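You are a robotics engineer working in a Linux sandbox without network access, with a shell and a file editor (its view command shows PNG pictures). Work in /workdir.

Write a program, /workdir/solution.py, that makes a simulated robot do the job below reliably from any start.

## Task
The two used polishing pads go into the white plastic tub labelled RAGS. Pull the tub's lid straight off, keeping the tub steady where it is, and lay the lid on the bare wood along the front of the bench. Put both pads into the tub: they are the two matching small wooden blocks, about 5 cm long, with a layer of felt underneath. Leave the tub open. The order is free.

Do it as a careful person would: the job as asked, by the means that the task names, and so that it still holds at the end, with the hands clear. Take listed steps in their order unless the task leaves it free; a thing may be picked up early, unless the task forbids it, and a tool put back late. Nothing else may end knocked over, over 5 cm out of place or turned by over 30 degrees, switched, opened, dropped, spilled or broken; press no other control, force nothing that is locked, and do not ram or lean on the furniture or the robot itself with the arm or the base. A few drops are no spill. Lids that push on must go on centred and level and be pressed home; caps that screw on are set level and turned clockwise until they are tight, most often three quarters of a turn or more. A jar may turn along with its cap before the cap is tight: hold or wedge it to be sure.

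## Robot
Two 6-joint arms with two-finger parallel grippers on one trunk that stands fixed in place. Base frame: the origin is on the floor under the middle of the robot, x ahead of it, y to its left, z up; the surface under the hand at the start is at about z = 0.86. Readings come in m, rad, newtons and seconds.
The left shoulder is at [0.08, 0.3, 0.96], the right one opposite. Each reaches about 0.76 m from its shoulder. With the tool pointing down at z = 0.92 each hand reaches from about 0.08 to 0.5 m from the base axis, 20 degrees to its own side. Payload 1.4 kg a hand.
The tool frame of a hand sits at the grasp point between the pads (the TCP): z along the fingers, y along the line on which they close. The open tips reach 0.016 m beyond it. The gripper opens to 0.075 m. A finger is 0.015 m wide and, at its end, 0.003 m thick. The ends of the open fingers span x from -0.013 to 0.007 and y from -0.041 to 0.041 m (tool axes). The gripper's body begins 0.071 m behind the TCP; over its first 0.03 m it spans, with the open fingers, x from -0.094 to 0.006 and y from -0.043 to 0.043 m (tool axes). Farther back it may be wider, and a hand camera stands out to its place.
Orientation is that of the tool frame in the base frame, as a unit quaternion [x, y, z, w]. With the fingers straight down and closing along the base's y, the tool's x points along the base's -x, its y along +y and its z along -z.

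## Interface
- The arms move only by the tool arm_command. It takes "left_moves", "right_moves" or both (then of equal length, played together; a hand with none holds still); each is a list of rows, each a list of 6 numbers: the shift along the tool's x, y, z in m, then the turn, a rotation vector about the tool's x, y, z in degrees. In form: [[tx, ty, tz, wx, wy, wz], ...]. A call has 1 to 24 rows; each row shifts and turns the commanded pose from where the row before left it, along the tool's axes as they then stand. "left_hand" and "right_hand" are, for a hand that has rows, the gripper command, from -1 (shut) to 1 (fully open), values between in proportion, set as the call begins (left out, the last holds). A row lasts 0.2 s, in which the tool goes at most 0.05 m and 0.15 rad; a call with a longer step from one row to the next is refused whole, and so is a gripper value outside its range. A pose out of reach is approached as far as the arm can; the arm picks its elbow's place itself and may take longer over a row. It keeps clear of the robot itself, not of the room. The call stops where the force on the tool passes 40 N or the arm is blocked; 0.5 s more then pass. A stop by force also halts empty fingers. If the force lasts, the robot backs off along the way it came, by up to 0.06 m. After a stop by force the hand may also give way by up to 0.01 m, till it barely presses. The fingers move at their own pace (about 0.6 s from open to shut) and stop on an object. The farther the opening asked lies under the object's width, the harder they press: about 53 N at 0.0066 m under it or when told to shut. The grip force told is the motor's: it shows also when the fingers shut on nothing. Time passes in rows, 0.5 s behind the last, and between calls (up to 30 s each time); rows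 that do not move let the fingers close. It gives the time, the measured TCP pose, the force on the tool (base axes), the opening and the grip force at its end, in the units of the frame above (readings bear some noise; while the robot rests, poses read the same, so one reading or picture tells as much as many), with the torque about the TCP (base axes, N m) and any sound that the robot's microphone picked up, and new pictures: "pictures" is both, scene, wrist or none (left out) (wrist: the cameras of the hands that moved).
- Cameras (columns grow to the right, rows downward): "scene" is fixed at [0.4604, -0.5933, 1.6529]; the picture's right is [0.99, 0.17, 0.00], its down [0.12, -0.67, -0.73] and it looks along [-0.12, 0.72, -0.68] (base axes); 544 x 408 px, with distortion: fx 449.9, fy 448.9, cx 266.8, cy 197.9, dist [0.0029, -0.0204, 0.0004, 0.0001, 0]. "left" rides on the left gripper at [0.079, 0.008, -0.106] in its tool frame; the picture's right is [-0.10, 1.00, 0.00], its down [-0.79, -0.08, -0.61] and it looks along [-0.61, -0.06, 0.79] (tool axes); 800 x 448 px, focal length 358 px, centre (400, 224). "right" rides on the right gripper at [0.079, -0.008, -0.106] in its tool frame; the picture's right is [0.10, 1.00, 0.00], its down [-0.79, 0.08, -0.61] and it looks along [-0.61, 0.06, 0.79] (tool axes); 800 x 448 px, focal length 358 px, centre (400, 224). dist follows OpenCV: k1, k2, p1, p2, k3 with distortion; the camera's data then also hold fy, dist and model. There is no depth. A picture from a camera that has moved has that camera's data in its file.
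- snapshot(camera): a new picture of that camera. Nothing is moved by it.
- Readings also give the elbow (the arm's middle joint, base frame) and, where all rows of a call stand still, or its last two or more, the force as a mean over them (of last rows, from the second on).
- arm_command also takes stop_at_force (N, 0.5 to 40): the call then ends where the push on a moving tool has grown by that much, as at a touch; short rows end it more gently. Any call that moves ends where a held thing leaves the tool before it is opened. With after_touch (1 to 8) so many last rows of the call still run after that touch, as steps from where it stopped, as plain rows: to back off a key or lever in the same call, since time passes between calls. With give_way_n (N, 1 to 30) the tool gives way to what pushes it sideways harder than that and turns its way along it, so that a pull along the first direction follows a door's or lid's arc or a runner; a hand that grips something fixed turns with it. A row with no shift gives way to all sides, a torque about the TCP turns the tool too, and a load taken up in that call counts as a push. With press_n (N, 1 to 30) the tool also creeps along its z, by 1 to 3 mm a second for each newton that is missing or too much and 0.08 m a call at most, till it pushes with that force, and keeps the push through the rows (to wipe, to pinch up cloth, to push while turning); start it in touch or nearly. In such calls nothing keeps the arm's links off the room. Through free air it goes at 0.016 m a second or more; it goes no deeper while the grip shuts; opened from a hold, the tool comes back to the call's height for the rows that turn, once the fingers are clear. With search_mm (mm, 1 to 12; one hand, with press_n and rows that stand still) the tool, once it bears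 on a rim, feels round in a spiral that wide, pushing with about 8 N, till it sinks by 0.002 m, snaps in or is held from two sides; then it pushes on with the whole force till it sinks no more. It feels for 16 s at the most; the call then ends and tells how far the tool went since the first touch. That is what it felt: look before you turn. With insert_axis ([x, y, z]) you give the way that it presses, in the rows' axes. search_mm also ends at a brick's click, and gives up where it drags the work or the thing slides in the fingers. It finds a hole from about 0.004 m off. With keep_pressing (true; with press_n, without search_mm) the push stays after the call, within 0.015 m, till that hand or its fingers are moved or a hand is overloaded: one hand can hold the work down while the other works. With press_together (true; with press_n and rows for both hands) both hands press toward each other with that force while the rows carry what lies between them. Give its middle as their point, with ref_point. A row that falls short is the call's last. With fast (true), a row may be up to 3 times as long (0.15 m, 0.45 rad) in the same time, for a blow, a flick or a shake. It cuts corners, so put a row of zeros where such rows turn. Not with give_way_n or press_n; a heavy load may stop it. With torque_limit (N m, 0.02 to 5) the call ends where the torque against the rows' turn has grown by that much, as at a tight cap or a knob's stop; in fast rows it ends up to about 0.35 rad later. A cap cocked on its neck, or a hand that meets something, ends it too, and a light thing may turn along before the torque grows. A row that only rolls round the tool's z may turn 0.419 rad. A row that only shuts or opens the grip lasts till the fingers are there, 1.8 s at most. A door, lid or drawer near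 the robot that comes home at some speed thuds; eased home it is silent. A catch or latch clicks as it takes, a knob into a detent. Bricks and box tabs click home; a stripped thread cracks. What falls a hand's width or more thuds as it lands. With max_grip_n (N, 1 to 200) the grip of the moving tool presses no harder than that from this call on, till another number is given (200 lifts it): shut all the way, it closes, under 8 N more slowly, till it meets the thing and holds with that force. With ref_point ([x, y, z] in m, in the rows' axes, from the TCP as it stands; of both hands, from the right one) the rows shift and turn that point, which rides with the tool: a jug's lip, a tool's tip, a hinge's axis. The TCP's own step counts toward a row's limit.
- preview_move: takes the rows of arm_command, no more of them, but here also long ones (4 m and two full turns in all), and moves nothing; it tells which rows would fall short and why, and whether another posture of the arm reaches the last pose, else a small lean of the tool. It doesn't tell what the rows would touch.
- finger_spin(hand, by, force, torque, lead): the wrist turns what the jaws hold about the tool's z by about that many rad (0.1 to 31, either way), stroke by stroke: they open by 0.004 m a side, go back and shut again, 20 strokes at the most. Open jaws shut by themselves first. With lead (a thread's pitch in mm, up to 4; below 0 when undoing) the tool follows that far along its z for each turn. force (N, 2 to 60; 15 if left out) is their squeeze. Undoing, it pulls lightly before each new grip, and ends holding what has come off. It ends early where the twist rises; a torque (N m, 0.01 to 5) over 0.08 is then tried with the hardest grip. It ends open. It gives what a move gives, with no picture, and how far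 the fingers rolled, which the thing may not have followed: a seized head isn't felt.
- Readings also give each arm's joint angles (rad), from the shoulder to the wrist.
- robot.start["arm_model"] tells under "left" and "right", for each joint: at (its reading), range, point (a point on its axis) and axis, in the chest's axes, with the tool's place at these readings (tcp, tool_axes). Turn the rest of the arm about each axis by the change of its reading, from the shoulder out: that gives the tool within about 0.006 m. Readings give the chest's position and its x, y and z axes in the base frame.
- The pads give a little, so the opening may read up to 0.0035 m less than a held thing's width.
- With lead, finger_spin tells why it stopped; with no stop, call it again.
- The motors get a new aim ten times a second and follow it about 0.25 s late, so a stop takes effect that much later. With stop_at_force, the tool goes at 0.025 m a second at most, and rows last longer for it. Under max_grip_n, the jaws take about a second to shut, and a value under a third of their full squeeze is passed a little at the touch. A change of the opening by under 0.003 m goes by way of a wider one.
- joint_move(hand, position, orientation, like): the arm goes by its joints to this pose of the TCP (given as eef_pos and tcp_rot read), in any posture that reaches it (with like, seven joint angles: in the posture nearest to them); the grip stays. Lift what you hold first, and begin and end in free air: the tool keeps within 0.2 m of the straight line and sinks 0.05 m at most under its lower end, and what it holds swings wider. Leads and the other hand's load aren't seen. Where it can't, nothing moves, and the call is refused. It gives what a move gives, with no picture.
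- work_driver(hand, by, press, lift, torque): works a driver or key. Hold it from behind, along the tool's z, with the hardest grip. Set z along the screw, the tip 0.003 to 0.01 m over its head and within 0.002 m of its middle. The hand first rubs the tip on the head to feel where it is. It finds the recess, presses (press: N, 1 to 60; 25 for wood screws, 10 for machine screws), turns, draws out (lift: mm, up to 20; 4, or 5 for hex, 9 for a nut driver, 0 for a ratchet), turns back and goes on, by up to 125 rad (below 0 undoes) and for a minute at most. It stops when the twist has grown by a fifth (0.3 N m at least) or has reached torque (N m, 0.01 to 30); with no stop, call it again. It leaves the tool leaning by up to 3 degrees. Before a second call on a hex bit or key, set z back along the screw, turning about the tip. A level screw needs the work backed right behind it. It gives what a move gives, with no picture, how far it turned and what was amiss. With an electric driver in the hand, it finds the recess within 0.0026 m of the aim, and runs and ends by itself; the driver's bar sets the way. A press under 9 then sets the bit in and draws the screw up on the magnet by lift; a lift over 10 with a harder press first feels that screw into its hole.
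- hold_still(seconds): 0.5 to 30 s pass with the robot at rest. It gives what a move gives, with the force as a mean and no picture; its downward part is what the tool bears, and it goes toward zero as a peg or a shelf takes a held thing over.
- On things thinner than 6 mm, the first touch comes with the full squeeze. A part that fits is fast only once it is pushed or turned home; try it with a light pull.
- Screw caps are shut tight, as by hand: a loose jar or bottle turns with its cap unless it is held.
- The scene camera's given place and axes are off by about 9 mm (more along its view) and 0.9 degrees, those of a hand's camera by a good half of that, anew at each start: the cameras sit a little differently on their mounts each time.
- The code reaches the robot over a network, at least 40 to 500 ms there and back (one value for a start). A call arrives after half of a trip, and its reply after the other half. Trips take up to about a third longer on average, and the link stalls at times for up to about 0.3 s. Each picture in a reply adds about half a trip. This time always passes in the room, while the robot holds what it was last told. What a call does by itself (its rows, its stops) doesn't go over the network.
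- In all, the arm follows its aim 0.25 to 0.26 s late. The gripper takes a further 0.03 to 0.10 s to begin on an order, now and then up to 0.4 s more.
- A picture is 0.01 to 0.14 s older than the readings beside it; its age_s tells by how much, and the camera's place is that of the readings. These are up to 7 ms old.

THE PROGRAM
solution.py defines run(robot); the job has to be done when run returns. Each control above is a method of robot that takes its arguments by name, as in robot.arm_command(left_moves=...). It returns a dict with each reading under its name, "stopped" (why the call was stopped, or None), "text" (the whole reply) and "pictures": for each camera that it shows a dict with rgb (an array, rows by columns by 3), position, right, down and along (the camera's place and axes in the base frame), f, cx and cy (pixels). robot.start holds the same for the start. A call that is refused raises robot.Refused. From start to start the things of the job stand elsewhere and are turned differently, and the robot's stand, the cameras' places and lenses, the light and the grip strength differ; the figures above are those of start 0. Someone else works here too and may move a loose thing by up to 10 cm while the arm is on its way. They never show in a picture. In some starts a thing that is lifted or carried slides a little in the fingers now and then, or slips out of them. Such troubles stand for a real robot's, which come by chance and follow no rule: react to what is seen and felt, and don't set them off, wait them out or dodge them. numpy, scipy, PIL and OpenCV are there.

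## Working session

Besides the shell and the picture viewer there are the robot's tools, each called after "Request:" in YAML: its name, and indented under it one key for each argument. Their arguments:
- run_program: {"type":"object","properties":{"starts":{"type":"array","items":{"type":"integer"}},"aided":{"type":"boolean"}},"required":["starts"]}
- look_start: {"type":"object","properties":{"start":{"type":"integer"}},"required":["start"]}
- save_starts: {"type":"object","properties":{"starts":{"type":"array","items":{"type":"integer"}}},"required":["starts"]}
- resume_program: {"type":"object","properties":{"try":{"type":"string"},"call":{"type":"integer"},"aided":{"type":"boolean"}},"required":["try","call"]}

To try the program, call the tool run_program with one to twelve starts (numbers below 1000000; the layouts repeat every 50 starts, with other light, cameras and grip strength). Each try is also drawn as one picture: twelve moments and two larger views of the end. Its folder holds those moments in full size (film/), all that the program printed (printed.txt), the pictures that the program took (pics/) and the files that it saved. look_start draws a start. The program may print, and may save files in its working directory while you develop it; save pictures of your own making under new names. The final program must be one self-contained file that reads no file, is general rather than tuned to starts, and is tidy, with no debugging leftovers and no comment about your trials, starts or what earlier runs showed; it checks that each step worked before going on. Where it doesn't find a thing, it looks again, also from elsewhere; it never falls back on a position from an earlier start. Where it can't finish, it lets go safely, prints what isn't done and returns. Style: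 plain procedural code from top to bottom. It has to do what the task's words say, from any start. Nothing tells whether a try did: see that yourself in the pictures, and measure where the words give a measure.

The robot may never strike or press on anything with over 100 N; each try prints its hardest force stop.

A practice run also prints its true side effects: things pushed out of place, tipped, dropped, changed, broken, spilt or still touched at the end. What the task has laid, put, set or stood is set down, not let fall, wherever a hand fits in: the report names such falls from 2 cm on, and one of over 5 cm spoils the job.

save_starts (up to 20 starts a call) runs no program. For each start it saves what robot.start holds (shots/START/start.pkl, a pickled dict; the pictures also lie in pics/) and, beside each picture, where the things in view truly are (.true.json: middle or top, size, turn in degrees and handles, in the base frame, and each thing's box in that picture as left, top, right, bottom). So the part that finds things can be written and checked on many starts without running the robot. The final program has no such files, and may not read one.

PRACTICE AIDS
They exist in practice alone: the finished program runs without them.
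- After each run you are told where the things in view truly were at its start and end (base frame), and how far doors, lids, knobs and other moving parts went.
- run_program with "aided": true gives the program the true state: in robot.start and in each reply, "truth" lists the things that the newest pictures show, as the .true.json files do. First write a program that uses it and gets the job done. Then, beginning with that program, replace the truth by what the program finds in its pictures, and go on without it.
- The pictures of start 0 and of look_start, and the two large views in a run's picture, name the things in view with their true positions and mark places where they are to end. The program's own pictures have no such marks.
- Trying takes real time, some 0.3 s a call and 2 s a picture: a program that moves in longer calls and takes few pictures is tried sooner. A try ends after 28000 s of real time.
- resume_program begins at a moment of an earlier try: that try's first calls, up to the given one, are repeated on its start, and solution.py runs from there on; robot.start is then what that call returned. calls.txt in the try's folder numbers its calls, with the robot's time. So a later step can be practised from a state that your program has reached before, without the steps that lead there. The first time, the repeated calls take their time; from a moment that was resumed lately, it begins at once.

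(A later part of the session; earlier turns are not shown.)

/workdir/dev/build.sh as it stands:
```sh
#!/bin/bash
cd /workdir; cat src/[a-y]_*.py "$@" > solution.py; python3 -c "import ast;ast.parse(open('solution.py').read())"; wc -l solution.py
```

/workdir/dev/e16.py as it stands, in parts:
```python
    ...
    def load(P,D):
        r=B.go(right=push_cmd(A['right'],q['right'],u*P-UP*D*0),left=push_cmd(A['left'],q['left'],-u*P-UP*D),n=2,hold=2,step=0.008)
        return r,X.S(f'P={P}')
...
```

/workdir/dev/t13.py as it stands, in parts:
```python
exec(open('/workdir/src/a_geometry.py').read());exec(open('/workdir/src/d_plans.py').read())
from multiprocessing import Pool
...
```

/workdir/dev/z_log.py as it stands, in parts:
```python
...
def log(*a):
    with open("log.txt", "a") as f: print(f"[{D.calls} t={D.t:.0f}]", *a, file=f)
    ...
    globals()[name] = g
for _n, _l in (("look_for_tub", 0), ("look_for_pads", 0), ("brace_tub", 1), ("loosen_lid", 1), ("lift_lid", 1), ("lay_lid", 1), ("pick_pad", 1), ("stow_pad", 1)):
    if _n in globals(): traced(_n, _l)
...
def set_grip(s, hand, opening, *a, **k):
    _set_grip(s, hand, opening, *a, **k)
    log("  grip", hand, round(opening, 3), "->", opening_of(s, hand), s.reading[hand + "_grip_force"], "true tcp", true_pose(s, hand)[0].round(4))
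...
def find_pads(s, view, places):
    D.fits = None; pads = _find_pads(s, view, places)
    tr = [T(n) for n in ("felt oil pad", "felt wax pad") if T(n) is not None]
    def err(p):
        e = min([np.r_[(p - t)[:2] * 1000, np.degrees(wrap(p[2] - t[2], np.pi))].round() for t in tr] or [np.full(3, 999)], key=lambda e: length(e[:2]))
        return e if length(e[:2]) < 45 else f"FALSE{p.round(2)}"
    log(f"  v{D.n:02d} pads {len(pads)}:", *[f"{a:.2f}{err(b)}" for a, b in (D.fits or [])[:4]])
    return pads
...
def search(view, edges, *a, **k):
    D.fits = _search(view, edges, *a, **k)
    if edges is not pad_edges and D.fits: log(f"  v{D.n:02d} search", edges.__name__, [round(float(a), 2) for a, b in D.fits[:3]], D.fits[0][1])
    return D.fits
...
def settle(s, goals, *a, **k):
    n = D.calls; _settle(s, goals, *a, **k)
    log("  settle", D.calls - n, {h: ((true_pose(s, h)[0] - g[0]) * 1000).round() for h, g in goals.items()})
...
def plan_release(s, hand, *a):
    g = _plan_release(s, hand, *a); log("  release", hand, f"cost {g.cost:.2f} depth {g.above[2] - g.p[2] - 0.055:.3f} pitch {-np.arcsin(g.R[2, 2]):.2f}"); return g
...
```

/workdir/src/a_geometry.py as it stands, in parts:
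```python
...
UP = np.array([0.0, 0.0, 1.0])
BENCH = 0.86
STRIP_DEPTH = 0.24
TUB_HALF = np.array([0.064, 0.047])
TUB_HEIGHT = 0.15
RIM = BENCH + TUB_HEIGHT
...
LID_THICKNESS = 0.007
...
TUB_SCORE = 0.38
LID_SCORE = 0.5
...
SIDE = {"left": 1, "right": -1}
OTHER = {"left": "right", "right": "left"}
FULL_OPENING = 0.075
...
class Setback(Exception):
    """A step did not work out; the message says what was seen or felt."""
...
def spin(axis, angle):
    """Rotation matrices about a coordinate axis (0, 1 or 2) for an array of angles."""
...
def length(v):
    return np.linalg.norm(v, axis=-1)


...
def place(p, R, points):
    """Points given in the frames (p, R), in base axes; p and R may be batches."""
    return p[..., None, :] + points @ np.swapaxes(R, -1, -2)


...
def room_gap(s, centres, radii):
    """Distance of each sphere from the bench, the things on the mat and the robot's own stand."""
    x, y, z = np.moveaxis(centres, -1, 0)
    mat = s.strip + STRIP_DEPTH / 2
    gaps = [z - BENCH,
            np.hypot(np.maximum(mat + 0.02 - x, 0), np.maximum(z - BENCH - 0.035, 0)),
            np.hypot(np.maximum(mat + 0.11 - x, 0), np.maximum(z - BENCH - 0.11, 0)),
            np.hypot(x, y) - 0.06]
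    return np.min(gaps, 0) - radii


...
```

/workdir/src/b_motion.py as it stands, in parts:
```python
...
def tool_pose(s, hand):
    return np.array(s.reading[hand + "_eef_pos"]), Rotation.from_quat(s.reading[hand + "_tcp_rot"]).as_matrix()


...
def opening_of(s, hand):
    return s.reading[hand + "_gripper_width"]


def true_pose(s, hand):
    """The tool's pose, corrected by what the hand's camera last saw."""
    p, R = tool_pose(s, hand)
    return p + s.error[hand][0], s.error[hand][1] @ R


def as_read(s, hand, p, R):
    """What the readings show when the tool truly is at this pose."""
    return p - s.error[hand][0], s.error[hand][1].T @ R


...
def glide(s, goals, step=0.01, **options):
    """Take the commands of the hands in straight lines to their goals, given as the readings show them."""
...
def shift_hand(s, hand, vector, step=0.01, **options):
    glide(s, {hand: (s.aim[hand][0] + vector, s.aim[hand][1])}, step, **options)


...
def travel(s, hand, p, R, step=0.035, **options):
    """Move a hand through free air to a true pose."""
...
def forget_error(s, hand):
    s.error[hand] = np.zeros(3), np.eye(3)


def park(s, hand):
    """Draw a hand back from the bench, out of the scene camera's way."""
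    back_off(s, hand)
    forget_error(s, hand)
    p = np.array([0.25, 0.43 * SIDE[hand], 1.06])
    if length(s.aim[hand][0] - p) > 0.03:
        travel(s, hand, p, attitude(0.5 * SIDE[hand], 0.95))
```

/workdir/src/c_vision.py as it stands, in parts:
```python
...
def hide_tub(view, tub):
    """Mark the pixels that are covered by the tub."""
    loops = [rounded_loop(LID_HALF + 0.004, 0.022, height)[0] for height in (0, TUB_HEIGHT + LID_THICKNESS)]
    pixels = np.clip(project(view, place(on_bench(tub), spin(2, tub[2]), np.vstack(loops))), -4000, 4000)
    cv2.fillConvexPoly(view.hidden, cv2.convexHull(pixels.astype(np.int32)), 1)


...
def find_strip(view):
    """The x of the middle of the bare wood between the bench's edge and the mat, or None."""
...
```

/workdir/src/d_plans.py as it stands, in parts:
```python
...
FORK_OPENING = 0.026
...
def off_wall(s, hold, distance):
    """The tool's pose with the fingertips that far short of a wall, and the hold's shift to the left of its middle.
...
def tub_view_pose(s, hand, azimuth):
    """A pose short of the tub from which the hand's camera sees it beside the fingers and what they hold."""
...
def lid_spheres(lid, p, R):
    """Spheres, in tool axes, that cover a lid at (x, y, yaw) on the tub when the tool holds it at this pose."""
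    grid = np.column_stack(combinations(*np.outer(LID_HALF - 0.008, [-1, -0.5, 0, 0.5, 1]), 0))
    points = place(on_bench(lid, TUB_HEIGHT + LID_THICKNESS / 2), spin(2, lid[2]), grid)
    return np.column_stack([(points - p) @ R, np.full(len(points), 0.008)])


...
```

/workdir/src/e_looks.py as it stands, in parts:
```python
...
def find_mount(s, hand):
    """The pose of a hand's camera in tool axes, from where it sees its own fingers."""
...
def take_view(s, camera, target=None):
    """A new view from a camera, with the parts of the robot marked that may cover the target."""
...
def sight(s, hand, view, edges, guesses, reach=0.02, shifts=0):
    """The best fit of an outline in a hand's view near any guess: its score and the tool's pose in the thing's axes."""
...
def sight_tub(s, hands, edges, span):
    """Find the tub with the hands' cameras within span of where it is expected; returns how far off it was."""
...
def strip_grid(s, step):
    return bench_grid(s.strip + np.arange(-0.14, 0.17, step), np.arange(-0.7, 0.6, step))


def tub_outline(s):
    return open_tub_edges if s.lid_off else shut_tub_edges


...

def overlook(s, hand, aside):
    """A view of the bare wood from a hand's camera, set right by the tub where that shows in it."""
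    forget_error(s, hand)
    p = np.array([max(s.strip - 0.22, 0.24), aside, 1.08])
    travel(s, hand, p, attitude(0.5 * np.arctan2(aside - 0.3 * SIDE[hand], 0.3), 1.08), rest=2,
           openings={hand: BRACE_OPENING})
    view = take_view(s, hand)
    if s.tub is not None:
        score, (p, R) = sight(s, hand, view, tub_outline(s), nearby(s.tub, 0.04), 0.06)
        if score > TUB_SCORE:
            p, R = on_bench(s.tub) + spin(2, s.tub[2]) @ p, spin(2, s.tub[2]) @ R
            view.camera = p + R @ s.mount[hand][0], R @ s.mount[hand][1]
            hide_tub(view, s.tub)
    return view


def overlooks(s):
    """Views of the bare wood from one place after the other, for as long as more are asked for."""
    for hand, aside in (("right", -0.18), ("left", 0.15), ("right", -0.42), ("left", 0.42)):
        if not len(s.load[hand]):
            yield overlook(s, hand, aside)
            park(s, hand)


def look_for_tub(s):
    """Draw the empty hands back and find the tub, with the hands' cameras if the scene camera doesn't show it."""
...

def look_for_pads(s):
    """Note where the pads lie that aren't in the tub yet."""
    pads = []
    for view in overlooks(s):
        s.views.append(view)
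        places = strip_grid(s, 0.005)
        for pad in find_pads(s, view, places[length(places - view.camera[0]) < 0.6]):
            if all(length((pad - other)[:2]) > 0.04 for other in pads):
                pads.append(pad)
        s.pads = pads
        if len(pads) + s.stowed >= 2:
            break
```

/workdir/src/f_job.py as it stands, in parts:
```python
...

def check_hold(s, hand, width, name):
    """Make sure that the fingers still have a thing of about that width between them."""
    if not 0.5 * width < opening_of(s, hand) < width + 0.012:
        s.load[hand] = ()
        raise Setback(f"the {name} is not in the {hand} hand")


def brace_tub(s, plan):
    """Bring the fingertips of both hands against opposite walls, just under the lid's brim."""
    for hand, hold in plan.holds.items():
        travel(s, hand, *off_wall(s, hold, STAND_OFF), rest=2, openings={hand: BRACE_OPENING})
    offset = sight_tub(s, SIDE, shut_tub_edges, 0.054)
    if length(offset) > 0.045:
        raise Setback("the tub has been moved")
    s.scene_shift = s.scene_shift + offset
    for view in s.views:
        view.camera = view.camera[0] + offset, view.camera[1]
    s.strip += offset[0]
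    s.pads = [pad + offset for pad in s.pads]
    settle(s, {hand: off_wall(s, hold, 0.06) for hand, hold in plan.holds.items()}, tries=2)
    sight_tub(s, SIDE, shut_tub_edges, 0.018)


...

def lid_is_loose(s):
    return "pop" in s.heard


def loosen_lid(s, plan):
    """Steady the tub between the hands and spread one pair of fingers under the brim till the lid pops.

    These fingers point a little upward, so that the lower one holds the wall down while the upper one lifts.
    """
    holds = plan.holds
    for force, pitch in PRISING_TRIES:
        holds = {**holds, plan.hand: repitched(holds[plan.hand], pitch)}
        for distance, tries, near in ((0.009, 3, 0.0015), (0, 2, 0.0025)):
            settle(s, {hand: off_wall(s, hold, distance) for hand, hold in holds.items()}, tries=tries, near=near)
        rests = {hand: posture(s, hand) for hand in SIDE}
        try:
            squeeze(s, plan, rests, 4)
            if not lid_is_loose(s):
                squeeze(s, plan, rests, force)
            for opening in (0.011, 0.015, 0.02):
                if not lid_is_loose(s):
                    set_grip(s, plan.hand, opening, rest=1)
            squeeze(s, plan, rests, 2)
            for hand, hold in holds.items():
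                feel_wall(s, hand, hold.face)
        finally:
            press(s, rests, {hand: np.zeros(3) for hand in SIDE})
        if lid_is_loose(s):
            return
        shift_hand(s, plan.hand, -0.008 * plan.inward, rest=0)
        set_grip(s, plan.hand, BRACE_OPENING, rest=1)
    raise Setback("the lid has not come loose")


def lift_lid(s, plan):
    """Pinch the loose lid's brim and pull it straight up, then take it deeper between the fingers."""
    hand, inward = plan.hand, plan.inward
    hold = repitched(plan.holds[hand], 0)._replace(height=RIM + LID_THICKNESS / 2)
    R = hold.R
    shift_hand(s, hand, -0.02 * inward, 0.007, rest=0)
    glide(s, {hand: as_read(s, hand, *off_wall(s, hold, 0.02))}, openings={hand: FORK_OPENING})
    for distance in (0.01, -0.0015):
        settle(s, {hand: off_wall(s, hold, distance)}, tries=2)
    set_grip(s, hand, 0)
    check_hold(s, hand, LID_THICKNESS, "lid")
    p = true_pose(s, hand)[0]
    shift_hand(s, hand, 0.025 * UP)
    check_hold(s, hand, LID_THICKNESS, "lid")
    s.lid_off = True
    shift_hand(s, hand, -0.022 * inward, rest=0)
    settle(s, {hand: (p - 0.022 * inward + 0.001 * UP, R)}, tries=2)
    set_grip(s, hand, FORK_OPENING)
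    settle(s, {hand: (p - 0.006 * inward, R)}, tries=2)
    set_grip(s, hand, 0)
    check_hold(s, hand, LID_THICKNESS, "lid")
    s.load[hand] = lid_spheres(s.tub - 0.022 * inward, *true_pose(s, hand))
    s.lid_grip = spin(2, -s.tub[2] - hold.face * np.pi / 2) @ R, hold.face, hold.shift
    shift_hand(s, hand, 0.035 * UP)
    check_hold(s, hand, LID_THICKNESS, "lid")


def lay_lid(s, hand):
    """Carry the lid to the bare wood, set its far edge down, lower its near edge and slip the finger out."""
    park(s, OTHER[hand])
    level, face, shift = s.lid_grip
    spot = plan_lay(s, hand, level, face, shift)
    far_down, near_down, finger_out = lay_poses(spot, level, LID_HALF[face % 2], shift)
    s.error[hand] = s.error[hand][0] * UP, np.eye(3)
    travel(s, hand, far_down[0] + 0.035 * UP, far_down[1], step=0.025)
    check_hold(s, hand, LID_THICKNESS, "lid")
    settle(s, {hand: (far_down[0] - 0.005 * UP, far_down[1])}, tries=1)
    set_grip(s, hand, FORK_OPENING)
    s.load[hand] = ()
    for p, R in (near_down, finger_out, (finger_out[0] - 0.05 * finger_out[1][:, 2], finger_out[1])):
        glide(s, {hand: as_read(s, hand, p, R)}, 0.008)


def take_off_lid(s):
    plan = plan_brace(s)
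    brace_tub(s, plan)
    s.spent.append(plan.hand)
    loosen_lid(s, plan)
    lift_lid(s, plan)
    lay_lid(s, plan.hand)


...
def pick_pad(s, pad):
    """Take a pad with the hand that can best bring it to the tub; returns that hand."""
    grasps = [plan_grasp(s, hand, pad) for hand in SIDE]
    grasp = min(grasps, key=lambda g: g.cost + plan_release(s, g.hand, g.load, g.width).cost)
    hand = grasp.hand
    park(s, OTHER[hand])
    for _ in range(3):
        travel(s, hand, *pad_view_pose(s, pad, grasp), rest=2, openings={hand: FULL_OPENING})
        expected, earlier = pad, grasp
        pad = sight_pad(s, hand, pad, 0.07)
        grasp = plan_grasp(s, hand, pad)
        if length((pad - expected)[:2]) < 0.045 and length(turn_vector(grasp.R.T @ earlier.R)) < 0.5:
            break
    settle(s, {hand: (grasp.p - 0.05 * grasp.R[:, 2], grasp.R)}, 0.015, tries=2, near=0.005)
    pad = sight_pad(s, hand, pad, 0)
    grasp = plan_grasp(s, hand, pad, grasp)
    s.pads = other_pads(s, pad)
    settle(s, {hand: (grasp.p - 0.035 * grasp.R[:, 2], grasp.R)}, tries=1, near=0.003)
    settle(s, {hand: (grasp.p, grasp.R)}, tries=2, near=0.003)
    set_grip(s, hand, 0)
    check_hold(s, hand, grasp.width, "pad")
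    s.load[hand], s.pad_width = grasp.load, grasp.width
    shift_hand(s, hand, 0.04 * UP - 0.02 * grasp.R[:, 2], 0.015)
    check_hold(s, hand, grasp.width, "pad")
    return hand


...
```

```bash
cd /workdir; cat > dev/ed.py <<'EOF'
def sub(t, a, b, n=1):
    assert a in t, a
    return t.replace(a, b) if n == 0 else t.replace(a, b, n)
def cut(t, first, last, new):
    a = t.index(first); b = t.index(last, a) if last else len(t)
    return t[:a] + new + t[b:]
EOF
python3 - <<'EOF'
exec(open('/workdir/dev/ed.py').read())
p='src/e_looks.py'; t=open(p).read()
t=cut(t,'def tub_outline(','def overlook(','''def lid_is_loose(s):
    return "pop" in s.heard


def find_tub(s, view):
    """Note where a view shows the bare wood and the tub; tells whether it shows both."""
    s.strip = s.strip or find_strip(view)
    if s.strip is None:
        return False
    outlines = [shut_tub_edges] * (not s.lid_off) + [open_tub_edges] * lid_is_loose(s)
    fits = [(*fit, edges) for edges in outlines for fit in search(view, edges, strip_grid(s, 0.01), TUB_HEIGHT, 8)]
    fits = [fit for fit in fits if fit[0] > TUB_SCORE]
    if fits:
        _, s.tub, s.tub_edges = max(fits, key=lambda fit: fit[0])
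        hide_tub(view, s.tub)
        s.views = [view]
    return bool(fits)


def find_lid(s, view):
    """Note where a view shows the lid lying on the bench, if it does."""
    if lid_is_loose(s) and s.lid is None:
        fits = search(view, lid_edges, strip_grid(s, 0.01), LID_THICKNESS)
        if fits and fits[0][0] > LID_SCORE:
            s.lid, s.lid_off = fits[0][1], True


''')
t=sub(t,"sight(s, hand, view, tub_outline(s), ","sight(s, hand, view, s.tub_edges, ")
t=sub(t,"max(s.strip - 0.22, 0.24)","max(strip_middle(s) - 0.22, 0.24)")
t=cut(t,'def look_for_pads(',None,'''def look_over_bench(s):
    """Note where the pads and the loose lid lie on the bench, from more places till all have been seen."""
    find_lid(s, s.views[0])
    pads = []
    for view in overlooks(s):
        s.views.append(view)
        find_lid(s, view)
        places = strip_grid(s, 0.005)
        for pad in find_pads(s, view, places[length(places - view.camera[0]) < 0.6]):
            if all(length((pad - other)[:2]) > 0.04 for other in pads):
                pads.append(pad)
        s.pads = sorted(pads, key=lambda pad: missed_at(s, pad))
        if sum(missed_at(s, pad) < 2 for pad in pads) + s.stowed >= 2 and (s.lid is not None or not lid_is_loose(s)):
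            break


def missed_at(s, pad):
    """How often a pad has been sought in vain at this place."""
    return sum(length((pad - miss)[:2]) < 0.035 for miss in s.misses)
''')
t=sub(t,"max(strip_middle(s) - 0.22, 0.24)","max((s.strip or 0) - 0.22, 0.24)")
open(p,'w').write(t)

p='src/a_geometry.py'; t=open(p).read()
t=sub(t,"    mat = s.strip + STRIP_DEPTH / 2\n","    mat = (s.strip or NEAREST_STRIP) + STRIP_DEPTH / 2\n")
t=sub(t,"STRIP_DEPTH = 0.24\n","STRIP_DEPTH = 0.24\nNEAREST_STRIP = 0.44\n")
open(p,'w').write(t)

p='src/f_job.py'; t=open(p).read()
t=cut(t,'def check_hold(','def brace_tub','''def take_hold(s, hand, name, width, open_to):
    """Shut the fingers on a thing of that width; on anything else, or nothing, they open again."""
    set_grip(s, hand, 0)
    if abs(opening_of(s, hand) + 0.001 - width) > 0.003 + 0.06 * width:
        set_grip(s, hand, open_to)
        raise Setback(f"the {hand} hand did not get hold of the {name}")
    s.held = SimpleNamespace(hand=hand, name=name, width=width, taken_at=true_pose(s, hand))


def check_hold(s):
    """Make sure that the held thing is still between the fingers."""
    held = s.held
    if opening_of(s, held.hand) < 0.0026:
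        s.held, s.load[held.hand] = None, ()
        raise Setback(f"the {held.name} has slipped out of the {held.hand} hand")


def let_go(s, opening):
    hand, s.held = s.held.hand, None
    s.load[hand] = ()
    set_grip(s, hand, opening)


''')
t=cut(t,'def lid_is_loose','def loosen_lid','')
t=cut(t,'''    for distance in (0.01, -0.0015):''','def lay_lid','''    for distance in (0.01, -0.0015):
        settle(s, {hand: off_wall(s, hold, distance)}, tries=2)
    take_hold(s, hand, "lid", LID_THICKNESS, FORK_OPENING)
    p = true_pose(s, hand)[0]
    s.lid_grip = spin(2, -s.tub[2] - hold.face * np.pi / 2) @ R, hold.face, hold.shift
    s.load[hand] = lid_spheres(s.tub, p, R)
    shift_hand(s, hand, 0.025 * UP)
    check_hold(s)
    shift_hand(s, hand, -0.022 * inward, rest=0)
    settle(s, {hand: (p - 0.022 * inward + 0.001 * UP, R)}, tries=2)
    let_go(s, FORK_OPENING)
    settle(s, {hand: (p - 0.006 * inward, R)}, tries=2)
    take_hold(s, hand, "lid", LID_THICKNESS, FORK_OPENING)
    s.load[hand] = lid_spheres(s.tub - 0.022 * inward, *true_pose(s, hand))
    shift_hand(s, hand, 0.035 * UP)
    check_hold(s)


''')
t=sub(t,"def lay_lid(s, hand):","def lay_lid(s):")
t=sub(t,"    park(s, OTHER[hand])\n    level","    hand = s.held.hand\n    park(s, OTHER[hand])\n    level")
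t=sub(t,'''    check_hold(s, hand, LID_THICKNESS, "lid")
    settle(s, {hand: (far_down[0] - 0.005 * UP, far_down[1])}, tries=1)
    set_grip(s, hand, FORK_OPENING)
    s.load[hand] = ()
''','''    check_hold(s)
    s.lid_off = True
    settle(s, {hand: (far_down[0] - 0.005 * UP, far_down[1])}, tries=1)
    let_go(s, FORK_OPENING)
''')
t=sub(t,"    lay_lid(s, plan.hand)\n","    lay_lid(s)\n")
t=sub(t,"    s.strip += offset[0]\n","    s.strip += offset[0]\n")
t=sub(t,'''bring it to the tub; returns that hand."""''','''bring it to the tub."""''')
t=sub(t,"    park(s, OTHER[hand])\n    for _ in range(3):","    park(s, OTHER[hand])\n    s.misses.append(pad)\n    for _ in range(3):")
t=cut(t,'''    set_grip(s, hand, 0)
    check_hold(s, hand, grasp.width''',None,'''    take_hold(s, hand, "pad", grasp.width, FULL_OPENING)
    s.load[hand] = grasp.load
    s.misses.pop()
    shift_hand(s, hand, 0.04 * UP - 0.02 * grasp.R[:, 2], 0.015)
    check_hold(s)


def stow_pad(s):
    """Lower the held pad into the tub as far as the hand fits, and let go."""
    hand, width = s.held.hand, s.held.width
    forget_error(s, hand)
    release = plan_release(s, hand, s.load[hand], width)
    travel(s, hand, *tub_view_pose(s, hand, release.azimuth), rest=2)
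    check_hold(s)
    sight_tub(s, [hand], open_tub_edges, 0.036)
    release = plan_release(s, hand, s.load[hand], width)
    travel(s, hand, release.above, release.R, step=0.02)
    settle(s, {hand: (release.above, release.R)}, tries=2, near=0.003)
    check_hold(s)
    settle(s, {hand: (release.p, release.R)}, tries=1)
    if length(true_pose(s, hand)[0] - release.p) > 0.015:
        raise Setback("the pad did not get into the tub's mouth")
    s.stowed += 1
    let_go(s, width + 0.012)
    glide(s, {hand: as_read(s, hand, release.above, release.R)}, 0.015)


# ---------------------------------------------------------------- the job


def wake(robot):
    """The state of the job as it begins."""
    s = SimpleNamespace(robot=robot, reading=robot.start, heard="", scene_shift=np.zeros(3), views=[],
                        strip=None, tub=None, tub_edges=None, lid=None, pads=[], held=None, lid_grip=None,
                        lid_off=False, stowed=0, spent=[], misses=[])
    s.aim = {hand: tool_pose(s, hand) for hand in SIDE}
    s.error = {hand: (np.zeros(3), np.eye(3)) for hand in SIDE}
    s.sag = {hand: np.zeros(6) for hand in SIDE}
    s.load = {hand: () for hand in SIDE}
    s.mount = {hand: find_mount(s, hand) for hand in SIDE}
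    return s


def work_on(s):
    """Look at how things stand and do the next part of the job; tells whether there was one."""
    if s.held:
        set_grip(s, s.held.hand, 0)
        check_hold(s)
    look_for_tub(s)
    if s.held:
        (lay_lid if s.held.name == "lid" else stow_pad)(s)
        return True
    look_over_bench(s)
    if not s.lid_off:
        take_off_lid(s)
    elif s.pads and s.stowed < 2:
        pick_pad(s, s.pads[0])
        stow_pad(s)
    else:
        return False
    return True


def run(robot):
    s = wake(robot)
    find_tub(s, take_view(s, "scene"))
    glide(s, {hand: (s.aim[hand][0] + 0.025 * UP, s.aim[hand][1]) for hand in SIDE}, rest=0)
    for _ in range(12):
        try:
            if not work_on(s):
                break
        except Setback as trouble:
            print(trouble)
    for hand in SIDE:
        park(s, hand)
''')
open(p,'w').write(t)

p='dev/z_log.py'; t=open(p).read()
t=sub(t,'("look_for_pads", 0)','("look_over_bench", 0)')
open(p,'w').write(t)
EOF
dev/build.sh dev/z_log.py; cat > dev/sum.sh <<'EOF'
#!/bin/bash
# short summary of runs: dev/sum.sh 036
cd /workdir; for d in runs/$1_*; do echo "== $d"; grep -h "SETBACK\|  ! \|plan \|Error\| end " $d/log.txt | grep -v "None thud" | sed 's/np.float64//g; s/'"'"'//g' | cut -c1-${2:-210}; done
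EOF
chmod +x dev/sum.sh
```

```text
1487 solution.py
```

Request:
run_program:
  starts: [6,10,11,8,14,15]
  aided: true

```text
start 6: the program ran to its end; ended at 2 s after 2 calls; force stops 0; side effects: none; picture: runs/036_start6/film.png
truly, at the start (base frame, m): white tub middle [0.546, -0.062, 0.935], turned 10.0 degrees; felt oil pad middle [0.52, -0.186, 0.874], turned -160.0 degrees; felt wax pad middle [0.413, -0.148, 0.874], turned 69.0 degrees; white tub lid middle [0.546, -0.062, 1.014], turned 10.0 degrees; second new fret middle [0.701, 0.415, 0.894], slid to 0.0 (shut 0.0, open 0.002); sanding block middle [0.715, 0.22, 0.878], turned -2.0 degrees; steel screw dish middle [0.695, -0.165, 0.872], turned -90.0 degrees; oil dish middle [0.695, 0.13, 0.874], turned -90.0 degrees; practice fingerboard middle [0.745, 0.415, 0.875], turned -90.0 degrees; fret hammer middle [0.775, 0.325, 0.87], turned 0.0 degrees; bone nut blank middle [0.735, 0.045, 0.866], turned -82.0 degrees; D tuning key middle [0.799, 0.115, 0.905], turned to -0.0 degrees (shut 0.0, open 360.0)
truly, at the end (base frame, m): white tub middle [0.546, -0.062, 0.935], turned 10.0 degrees; felt oil pad middle [0.52, -0.186, 0.874], turned -160.0 degrees; felt wax pad middle [0.413, -0.148, 0.874], turned 69.0 degrees; white tub lid middle [0.546, -0.062, 1.014], turned 10.0 degrees; second new fret middle [0.701, 0.415, 0.894], slid to 0.0 (shut 0.0, open 0.002); sanding block middle [0.715, 0.22, 0.878], turned -2.0 degrees; steel screw dish middle [0.695, -0.165, 0.872], turned -90.0 degrees; oil dish middle [0.695, 0.13, 0.874], turned -90.0 degrees; practice fingerboard middle [0.745, 0.415, 0.875], turned -90.0 degrees; fret hammer middle [0.775, 0.325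, 0.87], turned 0.0 degrees; bone nut blank middle [0.735, 0.045, 0.866], turned -82.0 degrees; D tuning key middle [0.799, 0.115, 0.905], turned to -0.0 degrees (shut 0.0, open 360.0)
truly, parts that move: second new fret slides from 0 (shut) to 2 (open) mm: 0 at the start, 0 to 0 on the way, 0 at the end; D tuning key turns from 0 (shut) to 360 (open) degrees: -0 at the start, -0 to -0 on the way, -0 at the end
CRASH            ~~~~~~~^^^
  File "solution.py", line 1344, in work_on
    look_for_tub(s)
    ~~~~~~~~~~~~^^^
  File "solution.py", line 1422, in g
    pickle.dump((state(s), a), open(f"s{D.calls}_{name}.pkl", "wb"))
    ~~~~~~~~~~~^^^^^^^^^^^^^^^^^^^^^^^^^^^^^^^^^^^^^^^^^^^^^^^^^^^^^
_pickle.PicklingError: Can't pickle <function shut_tub_edges at 0x7f382f10f060>: import of module '<run_path>' failed

start 10: the program ran to its end; ended at 7 s after 5 calls; force stops 0; side effects: none; picture: runs/036_start10/film.png
truly, at the start (base frame, m): white tub middle [0.527, 0.224, 0.935], turned 104.0 degrees; felt oil pad middle [0.604, -0.078, 0.874], turned -100.0 degrees; felt wax pad middle [0.524, -0.118, 0.874], turned -126.0 degrees; white tub lid middle [0.527, 0.224, 1.014], turned 104.0 degrees; guitar bridge middle [0.695, -0.115, 0.869], turned -10.0 degrees; pickup selector switch middle [0.75, -0.284, 0.967], turned to -0.0 degrees (shut -22.0, open 22.0); green buffing compound bar middle [0.753, -0.168, 0.871], turned -84.0 degrees; oil dish middle [0.695, 0.28, 0.874], turned -90.0 degrees; sanding block middle [0.715, 0.37, 0.878], turned -2.0 degrees; steel screw dish middle [0.695, -0.015, 0.872], turned -90.0 degrees; bone nut blank middle [0.735, 0.195, 0.866], turned -82.0 degrees
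truly, at the end (base frame, m): white tub middle [0.527, 0.224, 0.935], turned 104.0 degrees; bench front strip top [0.505, -0.55, 0.86], turned -90.0 degrees; felt oil pad middle [0.604, -0.078, 0.874], turned -100.0 degrees; felt wax pad middle [0.524, -0.118, 0.874], turned -126.0 degrees; white tub lid middle [0.527, 0.224, 1.014], turned 104.0 degrees
truly, parts that move: pickup selector switch turns from -22 (shut) to 22 (open) degrees: -0 at the start, -0 to -0 on the way, -0 at the end
CRASH      ~~~~~~~^^^
  File "solution.py", line 1348, in work_on
    look_over_bench(s)
    ~~~~~~~~~~~~~~~^^^
  File "solution.py", line 1422, in g
    pickle.dump((state(s), a), open(f"s{D.calls}_{name}.pkl", "wb"))
    ~~~~~~~~~~~^^^^^^^^^^^^^^^^^^^^^^^^^^^^^^^^^^^^^^^^^^^^^^^^^^^^^
_pickle.PicklingError: Can't pickle <function shut_tub_edges at 0x7ff539f0f060>: import of module '<run_path>' failed

start 11: the program ran to its end; ended at 2 s after 2 calls; force stops 0; side effects: none; picture: runs/036_start11/film.png
truly, at the start (base frame, m): white tub middle [0.479, 0.171, 0.935], turned 177.0 degrees; felt oil pad middle [0.483, -0.108, 0.874], turned -80.0 degrees; felt wax pad middle [0.484, -0.21, 0.874], turned 122.0 degrees; white tub lid middle [0.479, 0.171, 1.014], turned 177.0 degrees; guitar bridge middle [0.645, -0.215, 0.869], turned -10.0 degrees; pickup screw middle [0.638, -0.115, 0.869], turned -77.0 degrees; green buffing compound bar middle [0.703, -0.268, 0.871], turned -84.0 degrees; steel screw dish middle [0.645, -0.115, 0.872], turned -90.0 degrees; pickup screw middle [0.649, -0.118, 0.869], turned -109.0 degrees; practice fingerboard middle [0.695, 0.465, 0.875], turned -90.0 degrees; gold guitar middle [0.8, -0.301, 0.926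], turned -90.0 degrees
truly, at the end (base frame, m): white tub middle [0.479, 0.171, 0.935], turned 177.0 degrees; felt oil pad middle [0.483, -0.108, 0.874], turned -80.0 degrees; felt wax pad middle [0.484, -0.21, 0.874], turned 122.0 degrees; white tub lid middle [0.479, 0.171, 1.014], turned 177.0 degrees; guitar bridge middle [0.645, -0.215, 0.869], turned -10.0 degrees; pickup screw middle [0.638, -0.115, 0.869], turned -77.0 degrees; green buffing compound bar middle [0.703, -0.268, 0.871], turned -84.0 degrees; steel screw dish middle [0.645, -0.115, 0.872], turned -90.0 degrees; pickup screw middle [0.649, -0.118, 0.869], turned -109.0 degrees; practice fingerboard middle [0.695, 0.465, 0.875], turned -90.0 degrees; gold guitar middle [0.8, -0.301, 0.926], turned -90.0 degrees
CRASH            ~~~~~~~^^^
  File "solution.py", line 1344, in work_on
    look_for_tub(s)
    ~~~~~~~~~~~~^^^
  File "solution.py", line 1422, in g
    pickle.dump((state(s), a), open(f"s{D.calls}_{name}.pkl", "wb"))
    ~~~~~~~~~~~^^^^^^^^^^^^^^^^^^^^^^^^^^^^^^^^^^^^^^^^^^^^^^^^^^^^^
_pickle.PicklingError: Can't pickle <function shut_tub_edges at 0x7f6b7fd3f060>: import of module '<run_path>' failed

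start 8: the program ran to its end; ended at 2 s after 2 calls; force stops 0; side effects: none; picture: runs/036_start8/film.png
truly, at the start (base frame, m): white tub middle [0.539, 0.138, 0.935], turned -141.0 degrees; felt oil pad middle [0.551, -0.169, 0.874], turned -137.0 degrees; felt wax pad middle [0.477, -0.147, 0.874], turned 161.0 degrees; white tub lid middle [0.539, 0.138, 1.014], turned -141.0 degrees; oil dish middle [0.695, 0.23, 0.874], turned -90.0 degrees; sanding block middle [0.715, 0.32, 0.878], turned -2.0 degrees; guitar bridge middle [0.695, -0.165, 0.869], turned -10.0 degrees; bone nut blank middle [0.735, 0.145, 0.866], turned -82.0 degrees; steel screw dish middle [0.695, -0.065, 0.872], turned -90.0 degrees; practice fingerboard middle [0.745, 0.515, 0.875], turned -90.0 degrees; D tuning key middle [0.799, 0.215, 0.905], turned to -0.0 degrees (shut 0.0, open 360.0); fret hammer middle [0.775, 0.425, 0.87], turned 0.0 degrees; A tuning key middle [0.799, 0.18, 0.914], turned to -0.0 degrees (shut 0.0, open 360.0); low E tuning key middle [0.799, 0.145, 0.922], turned to -0.0 degrees (shut 0.0, open 360.0); old toothbrush middle [0.765, -0.07, 0.871], turned -88.0 degrees
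truly, at the end (base frame, m): white tub middle [0.539, 0.138, 0.935], turned -141.0 degrees; felt oil pad middle [0.551, -0.169, 0.874], turned -137.0 degrees; felt wax pad middle [0.477, -0.147, 0.874], turned 161.0 degrees; white tub lid middle [0.539, 0.138, 1.014], turned -141.0 degrees; oil dish middle [0.695, 0.23, 0.874], turned -90.0 degrees; sanding block middle [0.715, 0.32, 0.878], turned -2.0 degrees; guitar bridge middle [0.695, -0.165, 0.869], turned -10.0 degrees; bone nut blank middle [0.735, 0.145, 0.866], turned -82.0 degrees; steel screw dish middle [0.695, -0.065, 0.872], turned -90.0 degrees; practice fingerboard middle [0.745, 0.515, 0.875], turned -90.0 degrees; D tuning key middle [0.799, 0.215, 0.905], turned to -0.0 degrees (shut 0.0, open 360.0); A tuning key middle [0.799, 0.18, 0.914], turned to -0.0 degrees (shut 0.0, open 360.0); fret hammer middle [0.775, 0.425, 0.87], turned 0.0 degrees; low E tuning key middle [0.799, 0.145, 0.922], turned to -0.0 degrees (shut 0.0, open 360.0); old toothbrush middle [0.765, -0.07, 0.871], turned -88.0 degrees
truly, parts that move: D tuning key turns from 0 (shut) to 360 (open) degrees: -0 at the start, -0 to -0 on the way, -0 at the end; A tuning key turns from 0 (shut) to 360 (open) degrees: -0 at the start, -0 to -0 on the way, -0 at the end; low E tuning key turns from 0 (shut) to 360 (open) degrees: -0 at the start, -0 to -0 on the way, -0 at the end
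CRASH            ~~~~~~~^^^
  File "solution.py", line 1344, in work_on
    look_for_tub(s)
    ~~~~~~~~~~~~^^^
  File "solution.py", line 1422, in g
    pickle.dump((state(s), a), open(f"s{D.calls}_{name}.pkl", "wb"))
    ~~~~~~~~~~~^^^^^^^^^^^^^^^^^^^^^^^^^^^^^^^^^^^^^^^^^^^^^^^^^^^^^
_pickle.PicklingError: Can't pickle <function shut_tub_edges at 0x7f5ad0d0b060>: import of module '<run_path>' failed

start 14: the program ran to its end; ended at 2 s after 2 calls; force stops 0; side effects: none; picture: runs/036_start14/film.png
truly, at the start (base frame, m): white tub middle [0.609, 0.063, 0.935], turned -11.0 degrees; bench front strip top [0.605, -0.55, 0.86], turned -90.0 degrees; felt oil pad middle [0.685, -0.065, 0.874], turned -164.0 degrees; felt wax pad middle [0.549, -0.109, 0.874], turned -127.0 degrees; white tub lid middle [0.609, 0.063, 1.014], turned -11.0 degrees; oil dish middle [0.795, 0.28, 0.874], turned -90.0 degrees; sanding block middle [0.815, 0.37, 0.878], turned -2.0 degrees; guitar bridge middle [0.795, -0.115, 0.869], turned -10.0 degrees; bone nut blank middle [0.835, 0.195, 0.866], turned -82.0 degrees
truly, at the end (base frame, m): white tub middle [0.609, 0.063, 0.935], turned -11.0 degrees; bench front strip top [0.605, -0.55, 0.86], turned -90.0 degrees; felt oil pad middle [0.685, -0.065, 0.874], turned -164.0 degrees; felt wax pad middle [0.549, -0.109, 0.874], turned -127.0 degrees; white tub lid middle [0.609, 0.063, 1.014], turned -11.0 degrees; oil dish middle [0.795, 0.28, 0.874], turned -90.0 degrees; sanding block middle [0.815, 0.37, 0.878], turned -2.0 degrees; guitar bridge middle [0.795, -0.115, 0.869], turned -10.0 degrees
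CRASH            ~~~~~~~^^^
  File "solution.py", line 1344, in work_on
    look_for_tub(s)
    ~~~~~~~~~~~~^^^
  File "solution.py", line 1422, in g
    pickle.dump((state(s), a), open(f"s{D.calls}_{name}.pkl", "wb"))
    ~~~~~~~~~~~^^^^^^^^^^^^^^^^^^^^^^^^^^^^^^^^^^^^^^^^^^^^^^^^^^^^^
_pickle.PicklingError: Can't pickle <function shut_tub_edges at 0x7fa64d7e7060>: import of module '<run_path>' failed

start 15: the program ran to its end; ended at 3 s after 2 calls; force stops 0; side effects: none; picture: runs/036_start15/film.png
truly, at the start (base frame, m): white tub middle [0.452, -0.003, 0.935], turned -33.0 degrees; felt oil pad middle [0.422, -0.263, 0.874], turned 90.0 degrees; felt wax pad middle [0.414, -0.135, 0.874], turned 145.0 degrees; sanding block middle [0.665, 0.27, 0.878], turned -2.0 degrees; oil dish middle [0.645, 0.18, 0.874], turned -90.0 degrees; white tub lid middle [0.452, -0.003, 1.014], turned -33.0 degrees; practice fingerboard middle [0.695, 0.465, 0.875], turned -90.0 degrees; bone nut blank middle [0.685, 0.095, 0.866], turned -82.0 degrees; guitar bridge middle [0.645, -0.215, 0.869], turned -10.0 degrees; fret hammer middle [0.725, 0.375, 0.87], turned 0.0 degrees; D tuning key middle [0.749, 0.165, 0.905], turned to -0.0 degrees (shut 0.0, open 360.0); steel screw dish middle [0.645, -0.115, 0.872], turned -90.0 degrees; A tuning key middle [0.749, 0.13, 0.914], turned to -0.0 degrees (shut 0.0, open 360.0); green buffing compound bar middle [0.703, -0.268, 0.871], turned -84.0 degrees; low E tuning key middle [0.749, 0.095, 0.922], turned to -0.0 degrees (shut 0.0, open 360.0)
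truly, at the end (base frame, m): white tub middle [0.452, -0.003, 0.935], turned -33.0 degrees; felt oil pad middle [0.422, -0.263, 0.874], turned 90.0 degrees; felt wax pad middle [0.414, -0.135, 0.874], turned 145.0 degrees; sanding block middle [0.665, 0.27, 0.878], turned -2.0 degrees; oil dish middle [0.645, 0.18, 0.874], turned -90.0 degrees; white tub lid middle [0.452, -0.003, 1.014], turned -33.0 degrees; practice fingerboard middle [0.695, 0.465, 0.875], turned -90.0 degrees; bone nut blank middle [0.685, 0.095, 0.866], turned -82.0 degrees; guitar bridge middle [0.645, -0.215, 0.869], turned -10.0 degrees; fret hammer middle [0.725, 0.375, 0.87], turned 0.0 degrees; D tuning key middle [0.749, 0.165, 0.905], turned to -0.0 degrees (shut 0.0, open 360.0); A tuning key middle [0.749, 0.13, 0.914], turned to -0.0 degrees (shut 0.0, open 360.0); steel screw dish middle [0.645, -0.115, 0.872], turned -90.0 degrees; green buffing compound bar middle [0.703, -0.268, 0.871], turned -84.0 degrees; low E tuning key middle [0.749, 0.095, 0.922], turned to -0.0 degrees (shut 0.0, open 360.0)
truly, parts that move: D tuning key turns from 0 (shut) to 360 (open) degrees: -0 at the start, -0 to -0 on the way, -0 at the end; A tuning key turns from 0 (shut) to 360 (open) degrees: -0 at the start, -0 to -0 on the way, -0 at the end; low E tuning key turns from 0 (shut) to 360 (open) degrees: -0 at the start, -0 to -0 on the way, -0 at the end
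CRASH            ~~~~~~~^^^
  File "solution.py", line 1344, in work_on
    look_for_tub(s)
    ~~~~~~~~~~~~^^^
  File "solution.py", line 1422, in g
    pickle.dump((state(s), a), open(f"s{D.calls}_{name}.pkl", "wb"))
    ~~~~~~~~~~~^^^^^^^^^^^^^^^^^^^^^^^^^^^^^^^^^^^^^^^^^^^^^^^^^^^^^
_pickle.PicklingError: Can't pickle <function shut_tub_edges at 0x7f207810f060>: import of module '<run_path>' failed
```

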